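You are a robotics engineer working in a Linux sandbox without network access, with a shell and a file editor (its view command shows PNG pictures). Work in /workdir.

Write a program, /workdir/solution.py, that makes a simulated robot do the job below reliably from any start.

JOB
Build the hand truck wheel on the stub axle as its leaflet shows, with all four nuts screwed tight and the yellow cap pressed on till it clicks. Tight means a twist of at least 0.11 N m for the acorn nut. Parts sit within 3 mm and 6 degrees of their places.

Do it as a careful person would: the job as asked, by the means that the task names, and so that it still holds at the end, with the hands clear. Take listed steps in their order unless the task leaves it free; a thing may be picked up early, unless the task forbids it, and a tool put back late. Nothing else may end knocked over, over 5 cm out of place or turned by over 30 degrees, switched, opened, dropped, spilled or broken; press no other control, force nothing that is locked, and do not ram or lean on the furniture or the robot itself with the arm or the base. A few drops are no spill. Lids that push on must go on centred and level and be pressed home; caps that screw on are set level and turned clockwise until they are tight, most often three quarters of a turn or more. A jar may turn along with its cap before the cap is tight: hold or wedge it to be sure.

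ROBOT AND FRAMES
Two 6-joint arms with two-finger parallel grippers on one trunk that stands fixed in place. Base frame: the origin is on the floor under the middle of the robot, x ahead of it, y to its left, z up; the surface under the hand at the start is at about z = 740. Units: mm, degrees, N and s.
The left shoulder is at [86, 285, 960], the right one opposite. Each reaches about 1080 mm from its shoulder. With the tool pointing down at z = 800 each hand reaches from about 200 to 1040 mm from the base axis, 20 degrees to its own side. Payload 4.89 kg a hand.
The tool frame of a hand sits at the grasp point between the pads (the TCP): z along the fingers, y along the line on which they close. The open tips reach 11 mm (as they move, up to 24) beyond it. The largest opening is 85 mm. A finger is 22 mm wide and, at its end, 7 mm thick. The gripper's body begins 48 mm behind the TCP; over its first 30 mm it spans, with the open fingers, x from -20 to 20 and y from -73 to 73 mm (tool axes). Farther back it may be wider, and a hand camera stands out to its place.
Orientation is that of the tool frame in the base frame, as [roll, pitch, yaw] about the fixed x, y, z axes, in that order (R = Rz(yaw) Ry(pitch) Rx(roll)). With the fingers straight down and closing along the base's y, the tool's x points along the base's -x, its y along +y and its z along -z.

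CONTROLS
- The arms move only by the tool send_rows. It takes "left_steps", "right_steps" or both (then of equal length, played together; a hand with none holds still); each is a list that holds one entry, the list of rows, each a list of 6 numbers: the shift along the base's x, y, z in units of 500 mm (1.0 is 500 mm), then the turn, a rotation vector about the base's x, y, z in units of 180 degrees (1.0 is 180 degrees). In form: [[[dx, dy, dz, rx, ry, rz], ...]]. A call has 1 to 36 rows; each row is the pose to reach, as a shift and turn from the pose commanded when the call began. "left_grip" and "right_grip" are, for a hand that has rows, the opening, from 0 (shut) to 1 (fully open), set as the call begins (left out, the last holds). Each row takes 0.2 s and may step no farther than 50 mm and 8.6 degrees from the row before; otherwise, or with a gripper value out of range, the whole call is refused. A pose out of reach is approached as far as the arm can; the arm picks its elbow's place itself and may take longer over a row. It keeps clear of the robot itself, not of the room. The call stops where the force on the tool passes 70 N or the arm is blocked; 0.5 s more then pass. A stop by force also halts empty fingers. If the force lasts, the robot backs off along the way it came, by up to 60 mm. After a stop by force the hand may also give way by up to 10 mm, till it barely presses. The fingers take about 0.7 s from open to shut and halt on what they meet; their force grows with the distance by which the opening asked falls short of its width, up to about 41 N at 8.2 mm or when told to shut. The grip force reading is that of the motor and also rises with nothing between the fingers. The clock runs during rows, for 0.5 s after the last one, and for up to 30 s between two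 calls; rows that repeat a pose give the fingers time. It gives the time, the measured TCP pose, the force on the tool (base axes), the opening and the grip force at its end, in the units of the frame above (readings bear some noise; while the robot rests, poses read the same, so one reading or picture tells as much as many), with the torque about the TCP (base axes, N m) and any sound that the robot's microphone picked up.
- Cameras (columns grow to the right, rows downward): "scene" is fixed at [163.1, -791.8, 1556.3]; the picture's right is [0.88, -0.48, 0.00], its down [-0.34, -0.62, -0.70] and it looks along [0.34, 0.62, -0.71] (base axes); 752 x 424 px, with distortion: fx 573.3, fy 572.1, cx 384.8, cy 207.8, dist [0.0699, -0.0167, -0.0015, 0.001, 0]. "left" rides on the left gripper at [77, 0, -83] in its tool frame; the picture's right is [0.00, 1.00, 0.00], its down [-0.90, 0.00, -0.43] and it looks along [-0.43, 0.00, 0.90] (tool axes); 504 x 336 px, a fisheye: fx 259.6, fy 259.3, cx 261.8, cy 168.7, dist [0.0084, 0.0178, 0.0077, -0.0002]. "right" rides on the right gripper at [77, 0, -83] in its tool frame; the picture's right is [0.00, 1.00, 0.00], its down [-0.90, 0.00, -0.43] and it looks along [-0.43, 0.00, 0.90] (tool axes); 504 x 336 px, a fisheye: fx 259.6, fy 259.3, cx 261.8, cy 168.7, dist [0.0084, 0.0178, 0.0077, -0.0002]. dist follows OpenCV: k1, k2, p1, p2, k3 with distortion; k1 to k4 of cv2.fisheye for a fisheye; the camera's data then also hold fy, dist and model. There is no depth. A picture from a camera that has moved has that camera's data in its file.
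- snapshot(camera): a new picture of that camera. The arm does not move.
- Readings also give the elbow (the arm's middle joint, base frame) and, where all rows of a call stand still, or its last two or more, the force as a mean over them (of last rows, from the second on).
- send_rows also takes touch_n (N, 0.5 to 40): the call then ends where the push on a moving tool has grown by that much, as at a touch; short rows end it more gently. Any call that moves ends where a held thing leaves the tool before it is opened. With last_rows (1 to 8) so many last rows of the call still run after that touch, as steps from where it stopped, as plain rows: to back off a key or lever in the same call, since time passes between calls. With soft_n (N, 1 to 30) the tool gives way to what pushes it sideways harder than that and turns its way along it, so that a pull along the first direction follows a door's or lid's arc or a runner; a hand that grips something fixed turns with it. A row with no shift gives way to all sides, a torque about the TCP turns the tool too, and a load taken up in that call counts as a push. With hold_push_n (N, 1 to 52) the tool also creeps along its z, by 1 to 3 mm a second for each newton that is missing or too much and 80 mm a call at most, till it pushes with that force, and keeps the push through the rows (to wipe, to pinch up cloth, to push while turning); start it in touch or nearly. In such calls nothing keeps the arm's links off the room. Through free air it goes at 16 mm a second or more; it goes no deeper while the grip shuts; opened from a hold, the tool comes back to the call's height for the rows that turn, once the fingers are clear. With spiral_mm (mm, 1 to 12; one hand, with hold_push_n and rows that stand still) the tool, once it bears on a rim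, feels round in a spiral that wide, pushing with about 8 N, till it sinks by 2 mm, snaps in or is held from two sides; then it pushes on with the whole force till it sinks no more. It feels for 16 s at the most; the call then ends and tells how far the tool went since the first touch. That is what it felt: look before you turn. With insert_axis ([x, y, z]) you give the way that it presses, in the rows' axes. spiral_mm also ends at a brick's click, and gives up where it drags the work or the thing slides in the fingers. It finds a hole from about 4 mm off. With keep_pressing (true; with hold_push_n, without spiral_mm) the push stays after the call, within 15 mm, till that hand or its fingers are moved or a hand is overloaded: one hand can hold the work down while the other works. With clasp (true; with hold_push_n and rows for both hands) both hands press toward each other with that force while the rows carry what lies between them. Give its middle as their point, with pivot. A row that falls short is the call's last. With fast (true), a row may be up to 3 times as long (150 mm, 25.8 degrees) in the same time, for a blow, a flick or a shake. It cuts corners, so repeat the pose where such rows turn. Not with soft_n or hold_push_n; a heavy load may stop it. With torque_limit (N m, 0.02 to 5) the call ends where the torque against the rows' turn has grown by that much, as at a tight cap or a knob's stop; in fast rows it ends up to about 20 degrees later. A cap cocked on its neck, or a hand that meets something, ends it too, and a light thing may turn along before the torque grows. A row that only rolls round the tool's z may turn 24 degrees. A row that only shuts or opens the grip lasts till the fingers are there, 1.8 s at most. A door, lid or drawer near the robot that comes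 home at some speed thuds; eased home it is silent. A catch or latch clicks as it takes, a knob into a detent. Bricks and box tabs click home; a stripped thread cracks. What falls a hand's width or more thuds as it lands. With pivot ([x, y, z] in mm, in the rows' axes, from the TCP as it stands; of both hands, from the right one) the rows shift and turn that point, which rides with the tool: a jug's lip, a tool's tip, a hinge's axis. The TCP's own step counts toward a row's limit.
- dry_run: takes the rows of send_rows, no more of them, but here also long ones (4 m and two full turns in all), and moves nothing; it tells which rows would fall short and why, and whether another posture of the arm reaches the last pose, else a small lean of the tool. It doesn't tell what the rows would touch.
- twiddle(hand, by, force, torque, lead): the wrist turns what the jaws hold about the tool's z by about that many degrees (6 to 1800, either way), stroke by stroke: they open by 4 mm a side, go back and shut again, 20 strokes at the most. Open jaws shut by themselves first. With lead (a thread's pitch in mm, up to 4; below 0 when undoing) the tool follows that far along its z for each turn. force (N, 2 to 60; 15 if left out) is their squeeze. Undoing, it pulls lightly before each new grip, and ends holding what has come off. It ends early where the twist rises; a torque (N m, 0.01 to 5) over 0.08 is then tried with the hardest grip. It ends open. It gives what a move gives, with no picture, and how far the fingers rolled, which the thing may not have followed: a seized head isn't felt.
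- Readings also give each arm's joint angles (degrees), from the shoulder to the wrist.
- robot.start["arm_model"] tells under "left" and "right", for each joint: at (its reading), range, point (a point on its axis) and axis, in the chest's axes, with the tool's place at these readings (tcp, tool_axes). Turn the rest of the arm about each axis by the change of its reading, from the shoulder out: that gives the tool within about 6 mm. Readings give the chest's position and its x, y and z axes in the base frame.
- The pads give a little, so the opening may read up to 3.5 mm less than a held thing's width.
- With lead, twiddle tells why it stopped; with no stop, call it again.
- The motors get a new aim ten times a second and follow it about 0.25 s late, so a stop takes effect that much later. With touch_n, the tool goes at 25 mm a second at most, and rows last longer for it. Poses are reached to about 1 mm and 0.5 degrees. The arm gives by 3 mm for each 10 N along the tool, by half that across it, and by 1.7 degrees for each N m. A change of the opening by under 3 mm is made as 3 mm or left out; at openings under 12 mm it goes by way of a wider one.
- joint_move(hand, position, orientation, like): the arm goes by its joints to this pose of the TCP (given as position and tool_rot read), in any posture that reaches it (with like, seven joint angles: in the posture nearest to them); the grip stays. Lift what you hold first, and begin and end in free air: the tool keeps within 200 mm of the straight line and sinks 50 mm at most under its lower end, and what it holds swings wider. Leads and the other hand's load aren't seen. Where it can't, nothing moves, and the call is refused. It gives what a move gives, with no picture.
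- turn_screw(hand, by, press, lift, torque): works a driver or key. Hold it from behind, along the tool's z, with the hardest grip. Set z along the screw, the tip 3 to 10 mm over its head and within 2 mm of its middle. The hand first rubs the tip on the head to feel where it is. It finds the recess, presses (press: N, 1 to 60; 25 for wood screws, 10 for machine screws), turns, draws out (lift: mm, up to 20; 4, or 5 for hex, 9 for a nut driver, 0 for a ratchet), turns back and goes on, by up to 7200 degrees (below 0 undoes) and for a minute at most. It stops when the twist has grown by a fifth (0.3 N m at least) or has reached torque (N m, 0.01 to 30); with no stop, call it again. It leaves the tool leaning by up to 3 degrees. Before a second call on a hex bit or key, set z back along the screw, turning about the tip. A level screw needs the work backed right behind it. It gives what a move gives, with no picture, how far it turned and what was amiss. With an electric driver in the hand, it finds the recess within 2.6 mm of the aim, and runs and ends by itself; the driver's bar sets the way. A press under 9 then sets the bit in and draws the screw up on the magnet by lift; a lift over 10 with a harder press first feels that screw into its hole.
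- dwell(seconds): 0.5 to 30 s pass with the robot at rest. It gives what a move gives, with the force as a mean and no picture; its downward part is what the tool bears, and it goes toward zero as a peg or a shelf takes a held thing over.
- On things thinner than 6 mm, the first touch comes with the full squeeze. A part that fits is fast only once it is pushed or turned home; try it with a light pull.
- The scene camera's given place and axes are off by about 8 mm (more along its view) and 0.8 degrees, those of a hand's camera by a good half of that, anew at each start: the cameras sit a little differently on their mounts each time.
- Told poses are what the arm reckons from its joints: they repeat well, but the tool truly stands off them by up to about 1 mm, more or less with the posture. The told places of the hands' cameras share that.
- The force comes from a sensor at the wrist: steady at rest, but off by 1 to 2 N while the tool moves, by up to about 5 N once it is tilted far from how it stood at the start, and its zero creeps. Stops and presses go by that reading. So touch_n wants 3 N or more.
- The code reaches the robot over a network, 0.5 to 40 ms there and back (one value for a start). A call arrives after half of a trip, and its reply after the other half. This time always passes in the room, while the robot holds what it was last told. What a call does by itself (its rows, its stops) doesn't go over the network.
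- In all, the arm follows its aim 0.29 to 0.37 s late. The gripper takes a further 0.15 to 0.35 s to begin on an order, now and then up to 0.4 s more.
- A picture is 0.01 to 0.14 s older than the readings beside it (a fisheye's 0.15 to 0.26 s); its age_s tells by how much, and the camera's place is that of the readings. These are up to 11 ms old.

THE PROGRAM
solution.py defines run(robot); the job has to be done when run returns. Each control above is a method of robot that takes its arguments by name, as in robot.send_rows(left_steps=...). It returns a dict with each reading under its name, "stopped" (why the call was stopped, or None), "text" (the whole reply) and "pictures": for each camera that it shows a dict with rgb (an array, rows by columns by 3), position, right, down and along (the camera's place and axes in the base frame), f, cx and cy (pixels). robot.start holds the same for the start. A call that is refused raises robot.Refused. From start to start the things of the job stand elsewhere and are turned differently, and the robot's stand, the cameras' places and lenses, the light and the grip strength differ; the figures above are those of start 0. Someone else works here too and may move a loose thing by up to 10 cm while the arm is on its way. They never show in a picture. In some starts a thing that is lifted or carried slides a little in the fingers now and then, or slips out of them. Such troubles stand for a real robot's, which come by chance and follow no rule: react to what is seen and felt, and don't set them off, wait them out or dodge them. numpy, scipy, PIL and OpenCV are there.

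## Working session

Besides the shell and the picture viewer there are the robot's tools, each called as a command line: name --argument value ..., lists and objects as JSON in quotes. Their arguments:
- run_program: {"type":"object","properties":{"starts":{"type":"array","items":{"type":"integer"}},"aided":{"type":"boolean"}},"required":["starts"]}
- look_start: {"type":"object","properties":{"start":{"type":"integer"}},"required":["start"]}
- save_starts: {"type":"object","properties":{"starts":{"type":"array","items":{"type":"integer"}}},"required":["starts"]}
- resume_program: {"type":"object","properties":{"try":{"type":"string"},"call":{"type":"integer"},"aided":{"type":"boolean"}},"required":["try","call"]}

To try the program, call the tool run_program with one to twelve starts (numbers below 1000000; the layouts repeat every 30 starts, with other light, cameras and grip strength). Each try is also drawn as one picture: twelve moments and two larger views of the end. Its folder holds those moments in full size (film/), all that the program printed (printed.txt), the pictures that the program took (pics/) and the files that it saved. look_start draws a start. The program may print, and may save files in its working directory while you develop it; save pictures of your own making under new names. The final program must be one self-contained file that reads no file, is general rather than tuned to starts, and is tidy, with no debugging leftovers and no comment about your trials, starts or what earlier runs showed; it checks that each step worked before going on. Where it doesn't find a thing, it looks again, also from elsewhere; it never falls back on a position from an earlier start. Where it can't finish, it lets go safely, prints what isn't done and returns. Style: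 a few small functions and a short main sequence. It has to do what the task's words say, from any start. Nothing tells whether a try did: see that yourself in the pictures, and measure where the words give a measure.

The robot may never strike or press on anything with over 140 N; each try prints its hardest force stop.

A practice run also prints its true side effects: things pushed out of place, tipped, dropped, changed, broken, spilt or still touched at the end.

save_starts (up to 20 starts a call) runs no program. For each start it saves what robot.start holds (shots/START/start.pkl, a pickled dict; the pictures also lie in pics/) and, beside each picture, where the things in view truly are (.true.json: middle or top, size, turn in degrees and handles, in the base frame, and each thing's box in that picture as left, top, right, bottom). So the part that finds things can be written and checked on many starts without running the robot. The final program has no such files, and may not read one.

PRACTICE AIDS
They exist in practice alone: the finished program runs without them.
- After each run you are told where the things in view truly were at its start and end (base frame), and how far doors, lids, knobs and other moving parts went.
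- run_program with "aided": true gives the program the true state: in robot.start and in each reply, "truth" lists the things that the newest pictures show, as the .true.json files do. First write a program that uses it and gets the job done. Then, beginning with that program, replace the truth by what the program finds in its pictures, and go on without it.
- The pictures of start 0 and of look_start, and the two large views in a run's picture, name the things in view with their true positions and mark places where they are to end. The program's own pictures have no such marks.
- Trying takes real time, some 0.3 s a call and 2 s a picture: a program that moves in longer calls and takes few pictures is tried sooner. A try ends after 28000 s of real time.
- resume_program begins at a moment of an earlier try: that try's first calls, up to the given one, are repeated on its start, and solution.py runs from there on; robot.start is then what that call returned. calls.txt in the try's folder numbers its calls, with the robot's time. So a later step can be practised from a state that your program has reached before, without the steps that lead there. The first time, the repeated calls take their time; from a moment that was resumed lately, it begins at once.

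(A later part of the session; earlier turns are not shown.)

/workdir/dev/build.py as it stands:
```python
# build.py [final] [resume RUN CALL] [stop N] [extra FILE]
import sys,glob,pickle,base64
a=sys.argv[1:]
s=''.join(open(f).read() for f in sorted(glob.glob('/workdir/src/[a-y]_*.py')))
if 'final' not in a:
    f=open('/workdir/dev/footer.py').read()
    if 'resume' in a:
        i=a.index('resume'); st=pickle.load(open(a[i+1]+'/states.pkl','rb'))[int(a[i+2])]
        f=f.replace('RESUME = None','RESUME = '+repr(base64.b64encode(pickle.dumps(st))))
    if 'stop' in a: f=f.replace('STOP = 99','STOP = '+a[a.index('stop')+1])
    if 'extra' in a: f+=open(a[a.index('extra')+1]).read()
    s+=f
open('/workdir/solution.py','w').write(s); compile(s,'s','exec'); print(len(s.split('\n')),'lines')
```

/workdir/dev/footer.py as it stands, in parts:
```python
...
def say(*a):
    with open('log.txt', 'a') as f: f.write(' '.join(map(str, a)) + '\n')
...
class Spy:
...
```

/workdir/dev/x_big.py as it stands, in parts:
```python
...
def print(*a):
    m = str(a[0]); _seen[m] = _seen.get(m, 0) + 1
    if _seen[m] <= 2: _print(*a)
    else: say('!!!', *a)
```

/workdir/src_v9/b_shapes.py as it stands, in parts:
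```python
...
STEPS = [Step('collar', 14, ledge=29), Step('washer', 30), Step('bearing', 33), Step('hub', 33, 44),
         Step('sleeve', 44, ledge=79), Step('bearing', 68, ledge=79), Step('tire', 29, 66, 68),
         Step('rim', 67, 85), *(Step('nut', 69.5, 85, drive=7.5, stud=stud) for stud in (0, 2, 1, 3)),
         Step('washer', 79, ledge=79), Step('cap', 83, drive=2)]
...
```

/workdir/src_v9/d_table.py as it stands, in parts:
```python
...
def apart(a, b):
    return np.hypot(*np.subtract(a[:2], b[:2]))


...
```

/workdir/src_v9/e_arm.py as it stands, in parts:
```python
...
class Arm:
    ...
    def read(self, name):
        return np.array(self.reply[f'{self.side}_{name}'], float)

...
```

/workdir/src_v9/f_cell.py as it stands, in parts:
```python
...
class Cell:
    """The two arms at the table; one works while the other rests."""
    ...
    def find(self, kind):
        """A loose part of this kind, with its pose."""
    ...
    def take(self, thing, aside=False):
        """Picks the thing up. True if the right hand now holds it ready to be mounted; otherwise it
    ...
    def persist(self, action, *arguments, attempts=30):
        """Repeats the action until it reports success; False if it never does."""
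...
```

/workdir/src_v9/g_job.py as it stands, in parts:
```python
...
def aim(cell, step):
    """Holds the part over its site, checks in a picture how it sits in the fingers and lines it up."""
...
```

View /workdir/runs/046_start144/film.png

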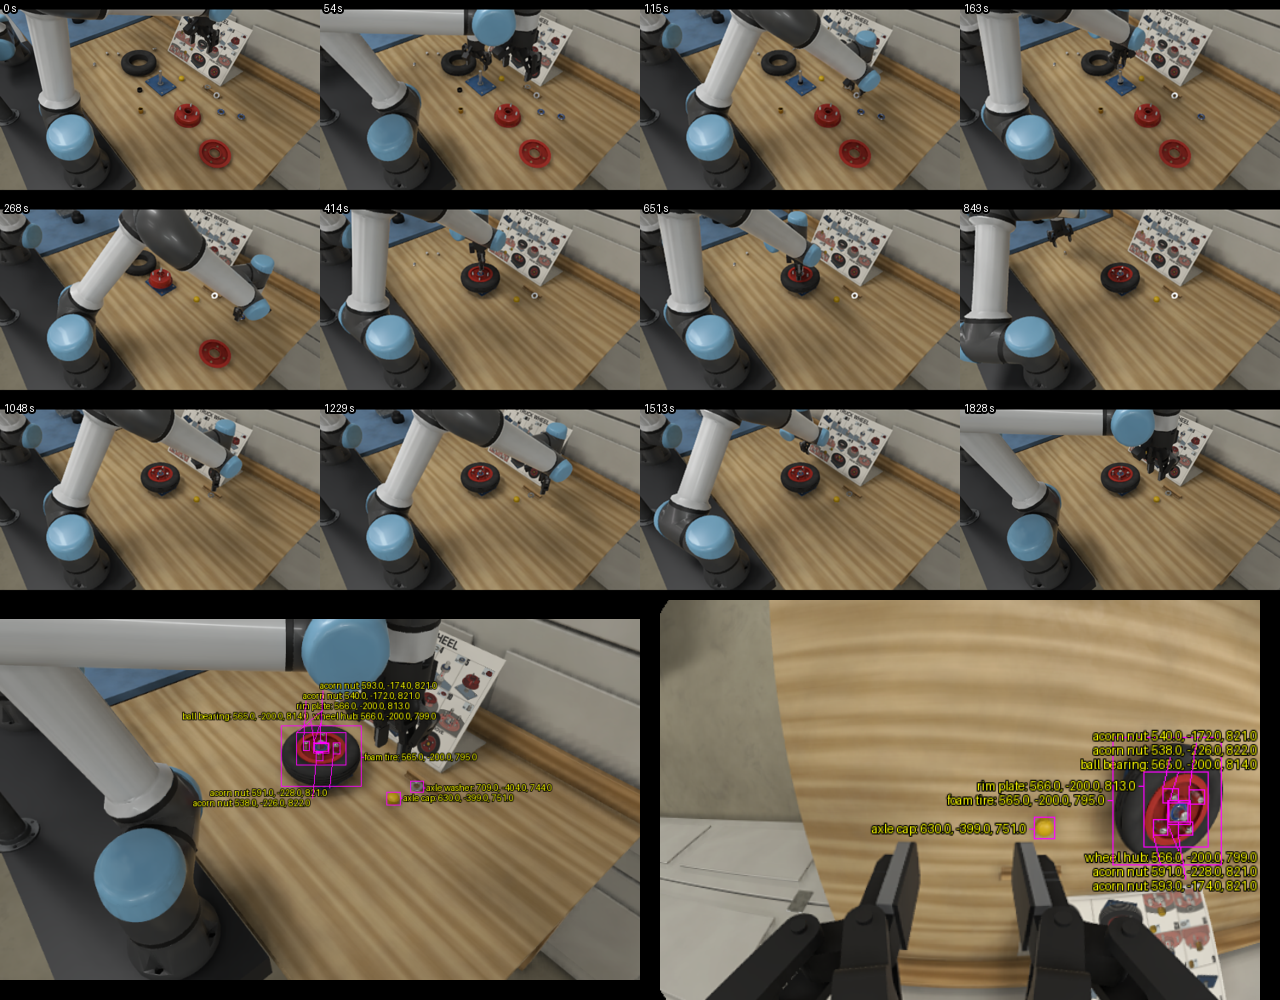

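```bash
cd /workdir/runs/046_start144; ls; ls pics | wc -l; ls pics | head -400 | tr '\n' ' '; head -5 calls.txt
```

```text
calls.txt
film
film.png
pics
printed.txt
solution.py
522
000_left.json 000_left.png 000_right.json 000_right.png 000_scene.json 000_scene.png 007_right.json 007_right.png 013_left.json 013_left.png 016_left.json 016_left.png 022_right.json 022_right.png 025_right.json 025_right.png 029_right.json 029_right.png 032_right.json 032_right.png 036_right.json 036_right.png 039_right.json 039_right.png 042_right.json 042_right.png 046_right.json 046_right.png 049_right.json 049_right.png 052_right.json 052_right.png 058_left.json 058_left.png 062_left.json 062_left.png 065_left.json 065_left.png 068_left.json 068_left.png 072_left.json 072_left.png 078_right.json 078_right.png 080_right.json 080_right.png 089_right.json 089_right.png 099_right.json 099_right.png 1003_right.json 1003_right.png 1005_right.json 1005_right.png 1009_right.json 1009_right.png 1011_right.json 1011_right.png 1014_right.json 1014_right.png 1016_right.json 1016_right.png 1019_right.json 1019_right.png 1022_right.json 1022_right.png 1032_right.json 1032_right.png 1034_right.json 1034_right.png 1037_right.json 1037_right.png 1039_right.json 1039_right.png 103_right.json 103_right.png 1042_right.json 1042_right.png 1044_right.json 1044_right.png 1055_right.json 1055_right.png 1057_right.json 1057_right.png 105_right.json 105_right.png 1060_right.json 1060_right.png 1062_right.json 1062_right.png 1065_right.json 1065_right.png 1067_right.json 1067_right.png 1071_right.json 1071_right.png 1073_right.json 1073_right.png 1076_right.json 1076_right.png 1079_right.json 1079_right.png 1089_right.json 1089_right.png 1091_right.json 1091_right.png 1100_right.json 1100_right.png 1102_right.json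 1102_right.png 1111_right.json 1111_right.png 1113_right.json 1113_right.png 1122_right.json 1122_right.png 1124_right.json 1124_right.png 1127_right.json 1127_right.png 1129_right.json 1129_right.png 1133_right.json 1133_right.png 1135_right.json 1135_right.png 1140_right.json 1140_right.png 1142_right.json 1142_right.png 1145_right.json 1145_right.png 1147_right.json 1147_right.png 1151_right.json 1151_right.png 1153_right.json 1153_right.png 1156_right.json 1156_right.png 1158_right.json 1158_right.png 1161_right.json 1161_right.png 1163_right.json 1163_right.png 116_right.json 116_right.png 1172_right.json 1172_right.png 1174_right.json 1174_right.png 1177_right.json 1177_right.png 1179_right.json 1179_right.png 1182_right.json 1182_right.png 1184_right.json 1184_right.png 1187_right.json 1187_right.png 1189_right.json 1189_right.png 118_right.json 118_right.png 1193_right.json 1193_right.png 1195_right.json 1195_right.png 1198_right.json 1198_right.png 1200_right.json 1200_right.png 1204_right.json 1204_right.png 1206_right.json 1206_right.png 1210_right.json 1210_right.png 1212_right.json 1212_right.png 1217_left.json 1217_left.png 1220_left.json 1220_left.png 1225_right.json 1225_right.png 1228_right.json 1228_right.png 1231_right.json 1231_right.png 1234_right.json 1234_right.png 1239_left.json 1239_left.png 1241_left.json 1241_left.png 1246_right.json 1246_right.png 1248_right.json 1248_right.png 1251_right.json 1251_right.png 1253_right.json 1253_right.png 1256_right.json 1256_right.png 1258_right.json 1258_right.png 1262_right.json 1262_right.png 1264_right.json 1264_right.png 1267_right.json 1267_right.png 1269_right.json 1269_right.png 1273_right.json 1273_right.png 1275_right.json 1275_right.png 1278_right.json 1278_right.png 127_right.json 127_right.png 1280_right.json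 1280_right.png 1290_right.json 1290_right.png 1292_right.json 1292_right.png 1302_right.json 1302_right.png 1304_right.json 1304_right.png 135_right.json 135_right.png 138_right.json 138_right.png 141_right.json 141_right.png 149_right.json 149_right.png 157_right.json 157_right.png 160_right.json 160_right.png 162_right.json 162_right.png 177_right.json 177_right.png 179_right.json 179_right.png 187_right.json 187_right.png 195_right.json 195_right.png 198_right.json 198_right.png 200_right.json 200_right.png 208_right.json 208_right.png 216_right.json 216_right.png 219_right.json 219_right.png 221_right.json 221_right.png 229_right.json 229_right.png 237_right.json 237_right.png 241_right.json 241_right.png 243_right.json 243_right.png 251_right.json 251_right.png 253_right.json 253_right.png 261_right.json 261_right.png 268_right.json 268_right.png 272_right.json 272_right.png 274_right.json 274_right.png 282_right.json 282_right.png 289_right.json 289_right.png 292_right.json 292_right.png 294_right.json 294_right.png 308_right.json 308_right.png 311_right.json 311_right.png 318_right.json 318_right.png 378_right.json 378_right.png 380_right.json 380_right.png 394_right.json 394_right.png 396_right.json 396_right.png 404_right.json 404_right.png 468_right.json 468_right.png 470_right.json 470_right.png 484_right.json 484_right.png 486_right.json 486_right.png 493_right.json 493_right.png 566_right.json 566_right.png 568_right.json 568_right.png 582_right.json 582_right.png 584_right.json 584_right.png 591_right.json 591_right.png 654_right.json 654_right.png 656_right.json 656_right.png 665_right.json 665_right.png 667_right.json 667_right.png 677_right.json 677_right.png 679_right.json 679_right.png 686_right.json 686_right.png 688_right.json 688_right.png 697_right.json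 697_right.png 699_right.json 699_right.png 709_right.json 709_right.png 711_right.json 711_right.png 716_right.json 716_right.png 718_right.json 718_right.png 727_right.json 727_right.png 729_right.json 729_right.png 733_right.json 733_right.png 735_right.json 735_right.png 738_right.json 738_right.png 740_right.json 740_right.png 750_right.json 750_right.png 752_right.json 752_right.png 762_right.json 762_right.png 764_right.json 764_right.png 773_right.json 773_right.png 775_right.json 775_right.png 784_right.json 784_right.png 786_right.json 786_right.png 789_right.json 789_right.png 791_right.json 791_right.png 794_right.json 794_right.png 796_right.json 796_right.png 800_right.json 800_right.png 1 0.1 s dry_run
2 3.0 s send_rows
3 3.1 s dry_run
4 3.9 s send_rows
5 6.5 s send_rows
```

```bash
cd /workdir; cat > /tmp/v2.py <<'E'
import sys,glob,cv2,numpy as np
run=sys.argv[1]; ims=[]
for n in sys.argv[2:]:
    f=glob.glob(f'{run}/pics/{int(n):03d}_*.png')[0]; im=cv2.imread(f)[40:260,110:410]; im=cv2.resize(im,None,fx=1.3,fy=1.3,interpolation=cv2.INTER_CUBIC)
    cv2.putText(im,n,(5,20),0,.7,(0,0,255),2); ims.append(im)
while len(ims)%4: ims.append(0*ims[0])
cv2.imwrite('out/m1.png',np.vstack([np.hstack(ims[i:i+4]) for i in range(0,len(ims),4)]))
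E
python3 /tmp/v2.py runs/046_start144 103 105 116 118 654 656 665 667 677 679 686 688 697 699 709 711; sed -n 645,700p runs/046_start144/calls.txt | tr '\n' ';'
```

```text
645 1030.0 s snapshot;646 1031.9 s dry_run;647 1032.7 s send_rows;648 1034.7 s send_rows;649 1036.9 s send_rows;650 1038.5 s send_rows;651 1039.8 s send_rows;652 1040.2 s dry_run;653 1041.0 s send_rows;654 1042.8 s send_rows;655 1042.8 s snapshot;656 1044.2 s send_rows;657 1044.2 s snapshot;658 1045.2 s dry_run;659 1046.0 s send_rows;660 1048.0 s send_rows;661 1048.0 s snapshot;662 1049.4 s send_rows;663 1049.4 s snapshot;664 1052.7 s dry_run;665 1055.3 s send_rows;666 1057.0 s send_rows;667 1058.8 s send_rows;668 1060.4 s send_rows;669 1060.8 s dry_run;670 1061.6 s send_rows;671 1064.0 s send_rows;672 1064.0 s snapshot;673 1065.4 s send_rows;674 1065.4 s snapshot;675 1066.5 s dry_run;676 1067.3 s send_rows;677 1070.7 s send_rows;678 1070.8 s snapshot;679 1072.2 s send_rows;680 1072.2 s snapshot;681 1073.5 s dry_run;682 1076.9 s send_rows;683 1076.9 s snapshot;684 1078.3 s send_rows;685 1078.3 s snapshot;686 1081.2 s dry_run;687 1082.0 s send_rows;688 1085.0 s send_rows;689 1087.2 s send_rows;690 1088.8 s send_rows;691 1090.4 s send_rows;692 1091.0 s dry_run;693 1092.0 s send_rows;694 1095.0 s send_rows;695 1095.0 s snapshot;696 1096.5 s send_rows;697 1096.5 s snapshot;698 1098.9 s dry_run;699 1100.9 s send_rows;700 1103.1 s send_rows;
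```

View /workdir/out/m1.png

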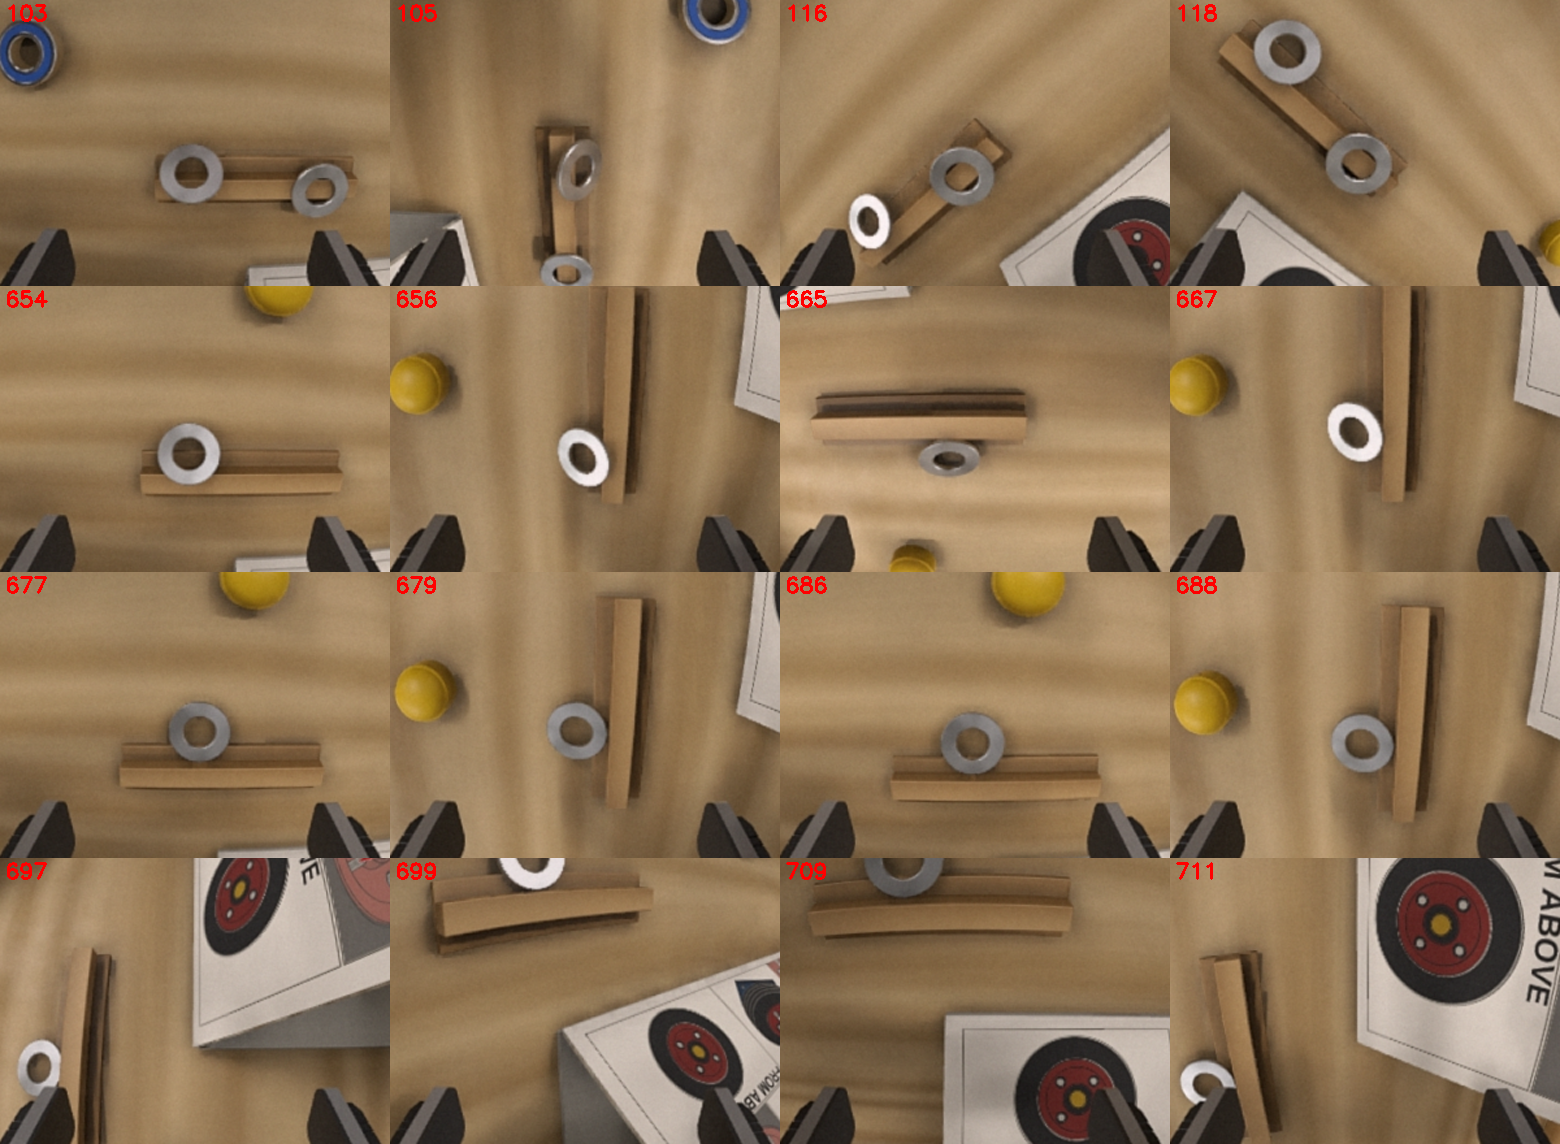

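```bash
cd /workdir; cat > dev/x_lean.py <<'E'


# dev only: goes for the lowest washer first and stops once it is held
def run(robot):
    try:
        cell = Cell(Spy(robot)); cell.persist(cell.survey, attempts=3)
        ws = [t for t in cell.table.things if t.kind == 'washer']
        first = max(ws, key=lambda t: t.at[1]); cell.table.things.remove(first)
        _doubt = Cell.doubt
        Cell.doubt = lambda c, t, k: np.inf if apart(t.at, first.at) < 20 else _doubt(c, t, k)
        def fetch(cell, _):
            if cell.take(cell.find('washer')):
                aim(cell, STEPS[1]); print('HELD', cell.right.read('finger_gap')); return True
        cell.persist(fetch, cell, 0, attempts=8)
    except Exception: say(traceback.format_exc()); print('CRASH', traceback.format_exc().split('\n')[-2][:200])
E
python3 dev/build.py extra dev/x_lean.py; grep -l . runs/*/log.txt | while read f; do grep -H "MEASURE.*washer.*true tilt [345][0-9] " $f | head -2; done | cut -c1-220 | head -40
```

```text
1663 lines
runs/016_start33/log.txt: MEASURE #542 merit 22.5 sharp 2.02 washer c[ 714.05 -392.82  749.8 ] tilt 32.4 yaw -176.7 dir 2 | err [ 1.05 -0.82  0.8 ] true tilt 31 yaw -91.0
runs/018_start54/log.txt: MEASURE #688 merit 17.5 sharp 1.53 washer c[ 721.81 -443.74  752.39] tilt 47.6 yaw 179.7 dir -0 | err [ 0.81  2.26 -0.61] true tilt 49 yaw -87.0
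runs/018_start54/log.txt: MEASURE #701 merit 23.8 sharp 2.05 washer c[ 714.86 -441.28  750.04] tilt 35.6 yaw 179.9 dir 0 | err [0.86 1.72 0.04] true tilt 32 yaw -86.0
runs/024_start79/log.txt: MEASURE #95 merit 18.4 sharp 1.68 washer c[ 722.81 -399.11  752.15] tilt 48.7 yaw 179.9 dir -0 | err [ 1.81 -1.11 -0.85] true tilt 49 yaw -90.0
runs/024_start79/log.txt: MEASURE #614 merit 25.6 sharp 2.24 washer c[ 711.87 -403.04  748.59] tilt 32.2 yaw -142.1 dir 12 | err [ 0.87 -1.04  0.59] true tilt 30 yaw -102.0
runs/026_start72/log.txt: MEASURE #986 merit 30.7 clarity 1.72 washer c[ 746.05 -440.92  750.81] tilt 31.8 yaw -4.9 dir 177 | err [0.05 0.08 1.81] true tilt 33 yaw -71.0
runs/026_start72/log.txt: MEASURE #986 merit 9.5 clarity 0.95 washer c[ 741.32 -445.33  764.52] tilt 41.1 yaw -2.5 dir 176 | err [-4.68 -4.33 15.52] true tilt 33 yaw -71.0
runs/026_start79/log.txt: MEASURE #104 merit 30.1 clarity 1.67 washer c[ 722.8  -398.96  752.38] tilt 48.1 yaw -179.4 dir 1 | err [ 1.8  -0.96 -0.62] true tilt 49 yaw -90.0
runs/026_start79/log.txt: MEASURE #104 merit 10.3 clarity 0.90 washer c[ 718.03 -399.16  762.02] tilt 0.0 yaw -0.1 dir -180 | err [-2.97 -1.16  9.02] true tilt 49 yaw -90.0
runs/027_start84/log.txt: MEASURE #717 merit 3.3 clarity 0.60 washer c[591.82 -89.82 756.28] tilt 72.7 yaw 72.5 dir -107 | err [-129.18  356.18    3.28] true tilt 49 yaw -87.0
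runs/027_start84/log.txt: MEASURE #894 merit 3.4 clarity 0.63 washer c[549.63 -85.7  752.47] tilt 92.3 yaw -61.1 dir -112 | err [-171.37  360.3    -0.53] true tilt 49 yaw -87.0
runs/027_start90/log.txt: MEASURE #1089 merit 40.8 clarity 1.94 washer c[ 576.63 -117.3   820.72] tilt 38.4 yaw -59.4 dir 122 | err [-0.37  1.7   0.72] true tilt 38 yaw 24.0
runs/027_start90/log.txt: MEASURE #1089 merit 7.4 clarity 0.86 washer c[ 574.1  -126.49  848.62] tilt 96.6 yaw -42.7 dir -101 | err [-2.9  -7.49 28.62] true tilt 38 yaw 24.0
runs/028_start114/log.txt: MEASURE #85 merit 33.5 clarity 1.77 washer c[ 721.22 -446.12  753.03] tilt 48.3 yaw -179.9 dir 0 | err [ 0.22 -0.12  0.03] true tilt 49 yaw -87.0
runs/028_start114/log.txt: MEASURE #85 merit 10.9 clarity 1.01 washer c[ 713.83 -447.21  767.79] tilt 61.3 yaw 173.4 dir -7 | err [-7.17 -1.21 14.79] true tilt 49 yaw -87.0
runs/034_start84/log.txt: MEASURE #1619 merit 5.1 clarity 0.73 washer c[530.14 172.7  753.53] tilt 86.2 yaw -68.4 dir 167 | err [-190.86  618.7     0.53] true tilt 49 yaw -87.0
runs/034_start84/log.txt: MEASURE #1759 merit 4.0 clarity 0.64 washer c[491.67 224.53 750.05] tilt 63.1 yaw 29.9 dir -154 | err [-229.33  670.53   -2.95] true tilt 49 yaw -87.0
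```

run_program --starts '[144,114,84,139,109,79]' --aided true

```text
start 144: the program ran to its end; ended at 110 s after 93 calls; force stops 0; side effects: tw washer1 is still touched; picture: runs/047_start144/film.png
truly, at the start (base frame, mm): axle collar middle [455.0, -167.0, 748.0], turned -128.0 degrees; axle washer middle [730.0, -378.0, 755.0], turned -90.0 degrees; ball bearing middle [658.0, -527.0, 745.0], turned -111.0 degrees; wheel hub middle [524.0, -445.0, 766.0], turned -108.0 degrees; spacer sleeve middle [377.0, -285.0, 752.0], turned 166.0 degrees; ball bearing middle [705.0, -603.0, 745.0], turned -162.0 degrees; foam tire middle [572.0, 2.0, 766.0], turned -177.0 degrees; rim plate middle [473.0, -649.0, 746.0], turned 67.0 degrees; axle washer middle [721.0, -446.0, 753.0], turned -87.0 degrees; acorn nut middle [490.0, 219.0, 747.0], turned 173.0 degrees; acorn nut middle [539.0, 172.0, 747.0], turned 168.0 degrees; acorn nut middle [376.0, 166.0, 747.0], turned -33.0 degrees; acorn nut middle [738.0, 73.0, 747.0], turned -113.0 degrees; axle cap middle [679.0, -239.0, 751.0], turned 74.0 degrees; wheel leaflet middle [889.0, -200.0, 873.0], turned -90.0 degrees
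truly, at the end (base frame, mm): axle collar middle [455.0, -167.0, 748.0], turned -128.0 degrees; axle washer middle [730.0, -378.0, 755.0], turned -90.0 degrees; ball bearing middle [658.0, -527.0, 745.0], turned -111.0 degrees; wheel hub middle [524.0, -445.0, 766.0], turned -108.0 degrees; spacer sleeve middle [377.0, -285.0, 752.0], turned 166.0 degrees; ball bearing middle [705.0, -603.0, 745.0], turned -162.0 degrees; foam tire middle [572.0, 2.0, 766.0], turned -177.0 degrees; rim plate middle [473.0, -649.0, 746.0], turned 67.0 degrees; axle washer middle [565.0, -200.0, 854.0], turned -106.0 degrees; acorn nut middle [490.0, 219.0, 747.0], turned 173.0 degrees; acorn nut middle [539.0, 172.0, 747.0], turned 168.0 degrees; acorn nut middle [376.0, 166.0, 747.0], turned -33.0 degrees; acorn nut middle [738.0, 73.0, 747.0], turned -113.0 degrees; axle cap middle [679.0, -239.0, 751.0], turned 74.0 degrees; wheel leaflet middle [889.0, -200.0, 873.0], turned -90.0 degrees; filter cover middle [540.0, 710.0, 773.0], turned -90.0 degrees
[110] HELD 30.8

start 114: the program ran to its end; ended at 133 s after 105 calls; force stops 0; side effects: tw washer1 is still touched; picture: runs/047_start114/film.png
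truly, at the start (base frame, mm): axle collar middle [455.0, -167.0, 748.0], turned -128.0 degrees; axle washer middle [730.0, -378.0, 755.0], turned -90.0 degrees; ball bearing middle [657.0, -527.0, 745.0], turned -111.0 degrees; wheel hub middle [523.0, -446.0, 766.0], turned -108.0 degrees; spacer sleeve middle [376.0, -285.0, 752.0], turned 166.0 degrees; ball bearing middle [704.0, -604.0, 745.0], turned -162.0 degrees; foam tire middle [572.0, 2.0, 766.0], turned -177.0 degrees; rim plate middle [473.0, -649.0, 746.0], turned 67.0 degrees; axle washer middle [721.0, -446.0, 753.0], turned -87.0 degrees; acorn nut middle [490.0, 219.0, 747.0], turned 173.0 degrees; acorn nut middle [539.0, 172.0, 747.0], turned 168.0 degrees; acorn nut middle [377.0, 166.0, 747.0], turned -33.0 degrees; acorn nut middle [738.0, 72.0, 747.0], turned -113.0 degrees; axle cap middle [678.0, -240.0, 751.0], turned 74.0 degrees; wheel leaflet middle [889.0, -200.0, 873.0], turned -90.0 degrees
truly, at the end (base frame, mm): axle collar middle [455.0, -167.0, 748.0], turned -128.0 degrees; axle washer middle [730.0, -378.0, 755.0], turned -90.0 degrees; ball bearing middle [657.0, -527.0, 745.0], turned -111.0 degrees; wheel hub middle [523.0, -446.0, 766.0], turned -108.0 degrees; spacer sleeve middle [376.0, -285.0, 752.0], turned 166.0 degrees; ball bearing middle [704.0, -604.0, 745.0], turned -162.0 degrees; foam tire middle [572.0, 2.0, 766.0], turned -177.0 degrees; rim plate middle [473.0, -649.0, 746.0], turned 67.0 degrees; axle washer middle [565.0, -201.0, 853.0], turned 7.0 degrees; acorn nut middle [490.0, 219.0, 747.0], turned 173.0 degrees; acorn nut middle [539.0, 172.0, 747.0], turned 168.0 degrees; acorn nut middle [377.0, 166.0, 747.0], turned -33.0 degrees;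 acorn nut middle [738.0, 72.0, 747.0], turned -113.0 degrees; axle cap middle [678.0, -240.0, 751.0], turned 74.0 degrees; wheel leaflet middle [889.0, -200.0, 873.0], turned -90.0 degrees
[84] the fingers missed the washer
[133] HELD 31.7

start 84: the program ran to its end; ended at 113 s after 92 calls; force stops 0; side effects: tw washer1 is still touched; picture: runs/047_start84/film.png
truly, at the start (base frame, mm): axle collar middle [455.0, -167.0, 748.0], turned -128.0 degrees; axle washer middle [730.0, -378.0, 755.0], turned -90.0 degrees; ball bearing middle [657.0, -527.0, 745.0], turned -111.0 degrees; wheel hub middle [523.0, -446.0, 766.0], turned -108.0 degrees; spacer sleeve middle [376.0, -285.0, 752.0], turned 166.0 degrees; ball bearing middle [704.0, -604.0, 745.0], turned -162.0 degrees; foam tire middle [572.0, 2.0, 766.0], turned -177.0 degrees; rim plate middle [473.0, -649.0, 746.0], turned 67.0 degrees; axle washer middle [721.0, -446.0, 753.0], turned -87.0 degrees; acorn nut middle [490.0, 219.0, 747.0], turned 173.0 degrees; acorn nut middle [539.0, 172.0, 747.0], turned 168.0 degrees; acorn nut middle [377.0, 166.0, 747.0], turned -33.0 degrees; acorn nut middle [738.0, 72.0, 747.0], turned -113.0 degrees; axle cap middle [678.0, -240.0, 751.0], turned 74.0 degrees; wheel leaflet middle [889.0, -200.0, 873.0], turned -90.0 degrees
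truly, at the end (base frame, mm): axle collar middle [455.0, -167.0, 748.0], turned -128.0 degrees; axle washer middle [730.0, -378.0, 755.0], turned -90.0 degrees; ball bearing middle [657.0, -527.0, 745.0], turned -111.0 degrees; wheel hub middle [523.0, -446.0, 766.0], turned -108.0 degrees; spacer sleeve middle [376.0, -285.0, 752.0], turned 166.0 degrees; ball bearing middle [704.0, -604.0, 745.0], turned -162.0 degrees; foam tire middle [572.0, 2.0, 766.0], turned -177.0 degrees; rim plate middle [473.0, -649.0, 746.0], turned 67.0 degrees; axle washer middle [565.0, -199.0, 854.0], turned -67.0 degrees; acorn nut middle [490.0, 219.0, 747.0], turned 173.0 degrees; acorn nut middle [539.0, 172.0, 747.0], turned 168.0 degrees; acorn nut middle [377.0, 166.0, 747.0], turned -33.0 degrees; acorn nut middle [738.0, 72.0, 747.0], turned -113.0 degrees; axle cap middle [678.0, -240.0, 751.0], turned 74.0 degrees; wheel leaflet middle [889.0, -200.0, 873.0], turned -90.0 degrees; filter cover middle [540.0, 710.0, 773.0], turned -90.0 degrees
[113] HELD 29.5

start 139: the program ran to its end; ended at 111 s after 89 calls; force stops 0; side effects: tw washer1 is still touched; picture: runs/047_start139/film.png
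truly, at the start (base frame, mm): axle collar middle [656.0, -36.0, 748.0], turned 18.0 degrees; axle washer middle [730.0, -328.0, 755.0], turned -90.0 degrees; ball bearing middle [711.0, -488.0, 745.0], turned 1.0 degrees; wheel hub middle [514.0, -326.0, 766.0], turned -23.0 degrees; spacer sleeve middle [666.0, -120.0, 752.0], turned 69.0 degrees; ball bearing middle [743.0, -630.0, 745.0], turned 171.0 degrees; foam tire middle [422.0, 45.0, 766.0], turned -146.0 degrees; rim plate middle [462.0, -576.0, 746.0], turned -85.0 degrees; axle washer middle [721.0, -398.0, 753.0], turned -90.0 degrees; acorn nut middle [596.0, 245.0, 747.0], turned 3.0 degrees; acorn nut middle [763.0, 168.0, 747.0], turned 23.0 degrees; acorn nut middle [439.0, 345.0, 747.0], turned 21.0 degrees; acorn nut middle [631.0, 189.0, 747.0], turned -52.0 degrees; axle cap middle [801.0, -483.0, 751.0], turned -132.0 degrees; wheel leaflet middle [899.0, -144.0, 873.0], turned -90.0 degrees
truly, at the end (base frame, mm): axle collar middle [656.0, -36.0, 748.0], turned 18.0 degrees; axle washer middle [730.0, -328.0, 755.0], turned -90.0 degrees; ball bearing middle [711.0, -488.0, 745.0], turned 1.0 degrees; wheel hub middle [514.0, -326.0, 766.0], turned -23.0 degrees; spacer sleeve middle [666.0, -120.0, 752.0], turned 69.0 degrees; ball bearing middle [743.0, -630.0, 745.0], turned 171.0 degrees; foam tire middle [422.0, 45.0, 766.0], turned -146.0 degrees; rim plate middle [462.0, -576.0, 746.0], turned -85.0 degrees; axle washer middle [565.0, -149.0, 855.0], turned -92.0 degrees; acorn nut middle [596.0, 245.0, 747.0], turned 3.0 degrees; acorn nut middle [763.0, 168.0, 747.0], turned 23.0 degrees; acorn nut middle [439.0, 345.0, 747.0], turned 21.0 degrees; acorn nut middle [631.0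, 189.0, 747.0], turned -52.0 degrees; axle cap middle [801.0, -483.0, 751.0], turned -132.0 degrees; wheel leaflet middle [899.0, -144.0, 873.0], turned -90.0 degrees; filter cover middle [540.0, 760.0, 773.0], turned -90.0 degrees
[111] HELD 32.0

start 109: the program ran to its end; ended at 107 s after 89 calls; force stops 0; side effects: tw washer1 is still touched; picture: runs/047_start109/film.png
truly, at the start (base frame, mm): axle collar middle [656.0, -36.0, 748.0], turned 18.0 degrees; axle washer middle [730.0, -328.0, 755.0], turned -90.0 degrees; ball bearing middle [711.0, -488.0, 745.0], turned 1.0 degrees; wheel hub middle [514.0, -326.0, 766.0], turned -23.0 degrees; spacer sleeve middle [666.0, -120.0, 752.0], turned 69.0 degrees; ball bearing middle [743.0, -630.0, 745.0], turned 171.0 degrees; foam tire middle [422.0, 45.0, 766.0], turned -146.0 degrees; rim plate middle [462.0, -576.0, 746.0], turned -85.0 degrees; axle washer middle [721.0, -398.0, 753.0], turned -90.0 degrees; acorn nut middle [596.0, 245.0, 747.0], turned 3.0 degrees; acorn nut middle [763.0, 168.0, 747.0], turned 23.0 degrees; acorn nut middle [439.0, 345.0, 747.0], turned 21.0 degrees; acorn nut middle [631.0, 189.0, 747.0], turned -52.0 degrees; axle cap middle [801.0, -483.0, 751.0], turned -132.0 degrees; wheel leaflet middle [899.0, -144.0, 873.0], turned -90.0 degrees
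truly, at the end (base frame, mm): axle collar middle [656.0, -36.0, 748.0], turned 18.0 degrees; axle washer middle [730.0, -328.0, 755.0], turned -90.0 degrees; ball bearing middle [711.0, -488.0, 745.0], turned 1.0 degrees; wheel hub middle [514.0, -326.0, 766.0], turned -23.0 degrees; spacer sleeve middle [666.0, -120.0, 752.0], turned 69.0 degrees; ball bearing middle [743.0, -630.0, 745.0], turned 171.0 degrees; foam tire middle [422.0, 45.0, 766.0], turned -146.0 degrees; rim plate middle [462.0, -576.0, 746.0], turned -85.0 degrees; axle washer middle [565.0, -150.0, 854.0], turned -80.0 degrees; acorn nut middle [596.0, 245.0, 747.0], turned 3.0 degrees; acorn nut middle [763.0, 168.0, 747.0], turned 23.0 degrees; acorn nut middle [439.0, 345.0, 747.0], turned 21.0 degrees; acorn nut middle [631.0, 189.0, 747.0], turned -52.0 degrees; axle cap middle [801.0, -483.0, 751.0], turned -132.0 degrees; wheel leaflet middle [899.0, -144.0, 873.0], turned -90.0 degrees
[106] HELD 31.2

start 79: the program ran to its end; ended at 155 s after 126 calls; force stops 0; side effects: tw washer1 is still touched; picture: runs/047_start79/film.png
truly, at the start (base frame, mm): axle collar middle [656.0, -36.0, 748.0], turned 18.0 degrees; axle washer middle [730.0, -328.0, 755.0], turned -90.0 degrees; ball bearing middle [711.0, -488.0, 745.0], turned 1.0 degrees; wheel hub middle [514.0, -326.0, 766.0], turned -23.0 degrees; spacer sleeve middle [666.0, -120.0, 752.0], turned 69.0 degrees; ball bearing middle [743.0, -630.0, 745.0], turned 171.0 degrees; foam tire middle [422.0, 45.0, 766.0], turned -146.0 degrees; rim plate middle [462.0, -576.0, 746.0], turned -85.0 degrees; axle washer middle [721.0, -398.0, 753.0], turned -90.0 degrees; acorn nut middle [596.0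, 245.0, 747.0], turned 3.0 degrees; acorn nut middle [763.0, 168.0, 747.0], turned 23.0 degrees; acorn nut middle [439.0, 345.0, 747.0], turned 21.0 degrees; acorn nut middle [631.0, 189.0, 747.0], turned -52.0 degrees; axle cap middle [801.0, -483.0, 751.0], turned -132.0 degrees; wheel leaflet middle [899.0, -144.0, 873.0], turned -90.0 degrees
truly, at the end (base frame, mm): axle collar middle [656.0, -36.0, 748.0], turned 18.0 degrees; axle washer middle [730.0, -328.0, 755.0], turned -90.0 degrees; ball bearing middle [711.0, -488.0, 745.0], turned 1.0 degrees; wheel hub middle [514.0, -326.0, 766.0], turned -23.0 degrees; spacer sleeve middle [666.0, -120.0, 752.0], turned 69.0 degrees; ball bearing middle [743.0, -630.0, 745.0], turned 171.0 degrees; foam tire middle [422.0, 45.0, 766.0], turned -146.0 degrees; rim plate middle [462.0, -576.0, 746.0], turned -85.0 degrees; axle washer middle [566.0, -151.0, 855.0], turned -53.0 degrees; acorn nut middle [596.0, 245.0, 747.0], turned 3.0 degrees; acorn nut middle [763.0, 168.0, 747.0], turned 23.0 degrees; acorn nut middle [439.0, 345.0, 747.0], turned 21.0 degrees; acorn nut middle [631.0, 189.0, 747.0], turned -52.0 degrees; axle cap middle [801.0, -483.0, 751.0], turned -132.0 degrees; wheel leaflet middle [899.0, -144.0, 873.0], turned -90.0 degrees
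[80] the fingers missed the washer
[155] HELD 31.7
```

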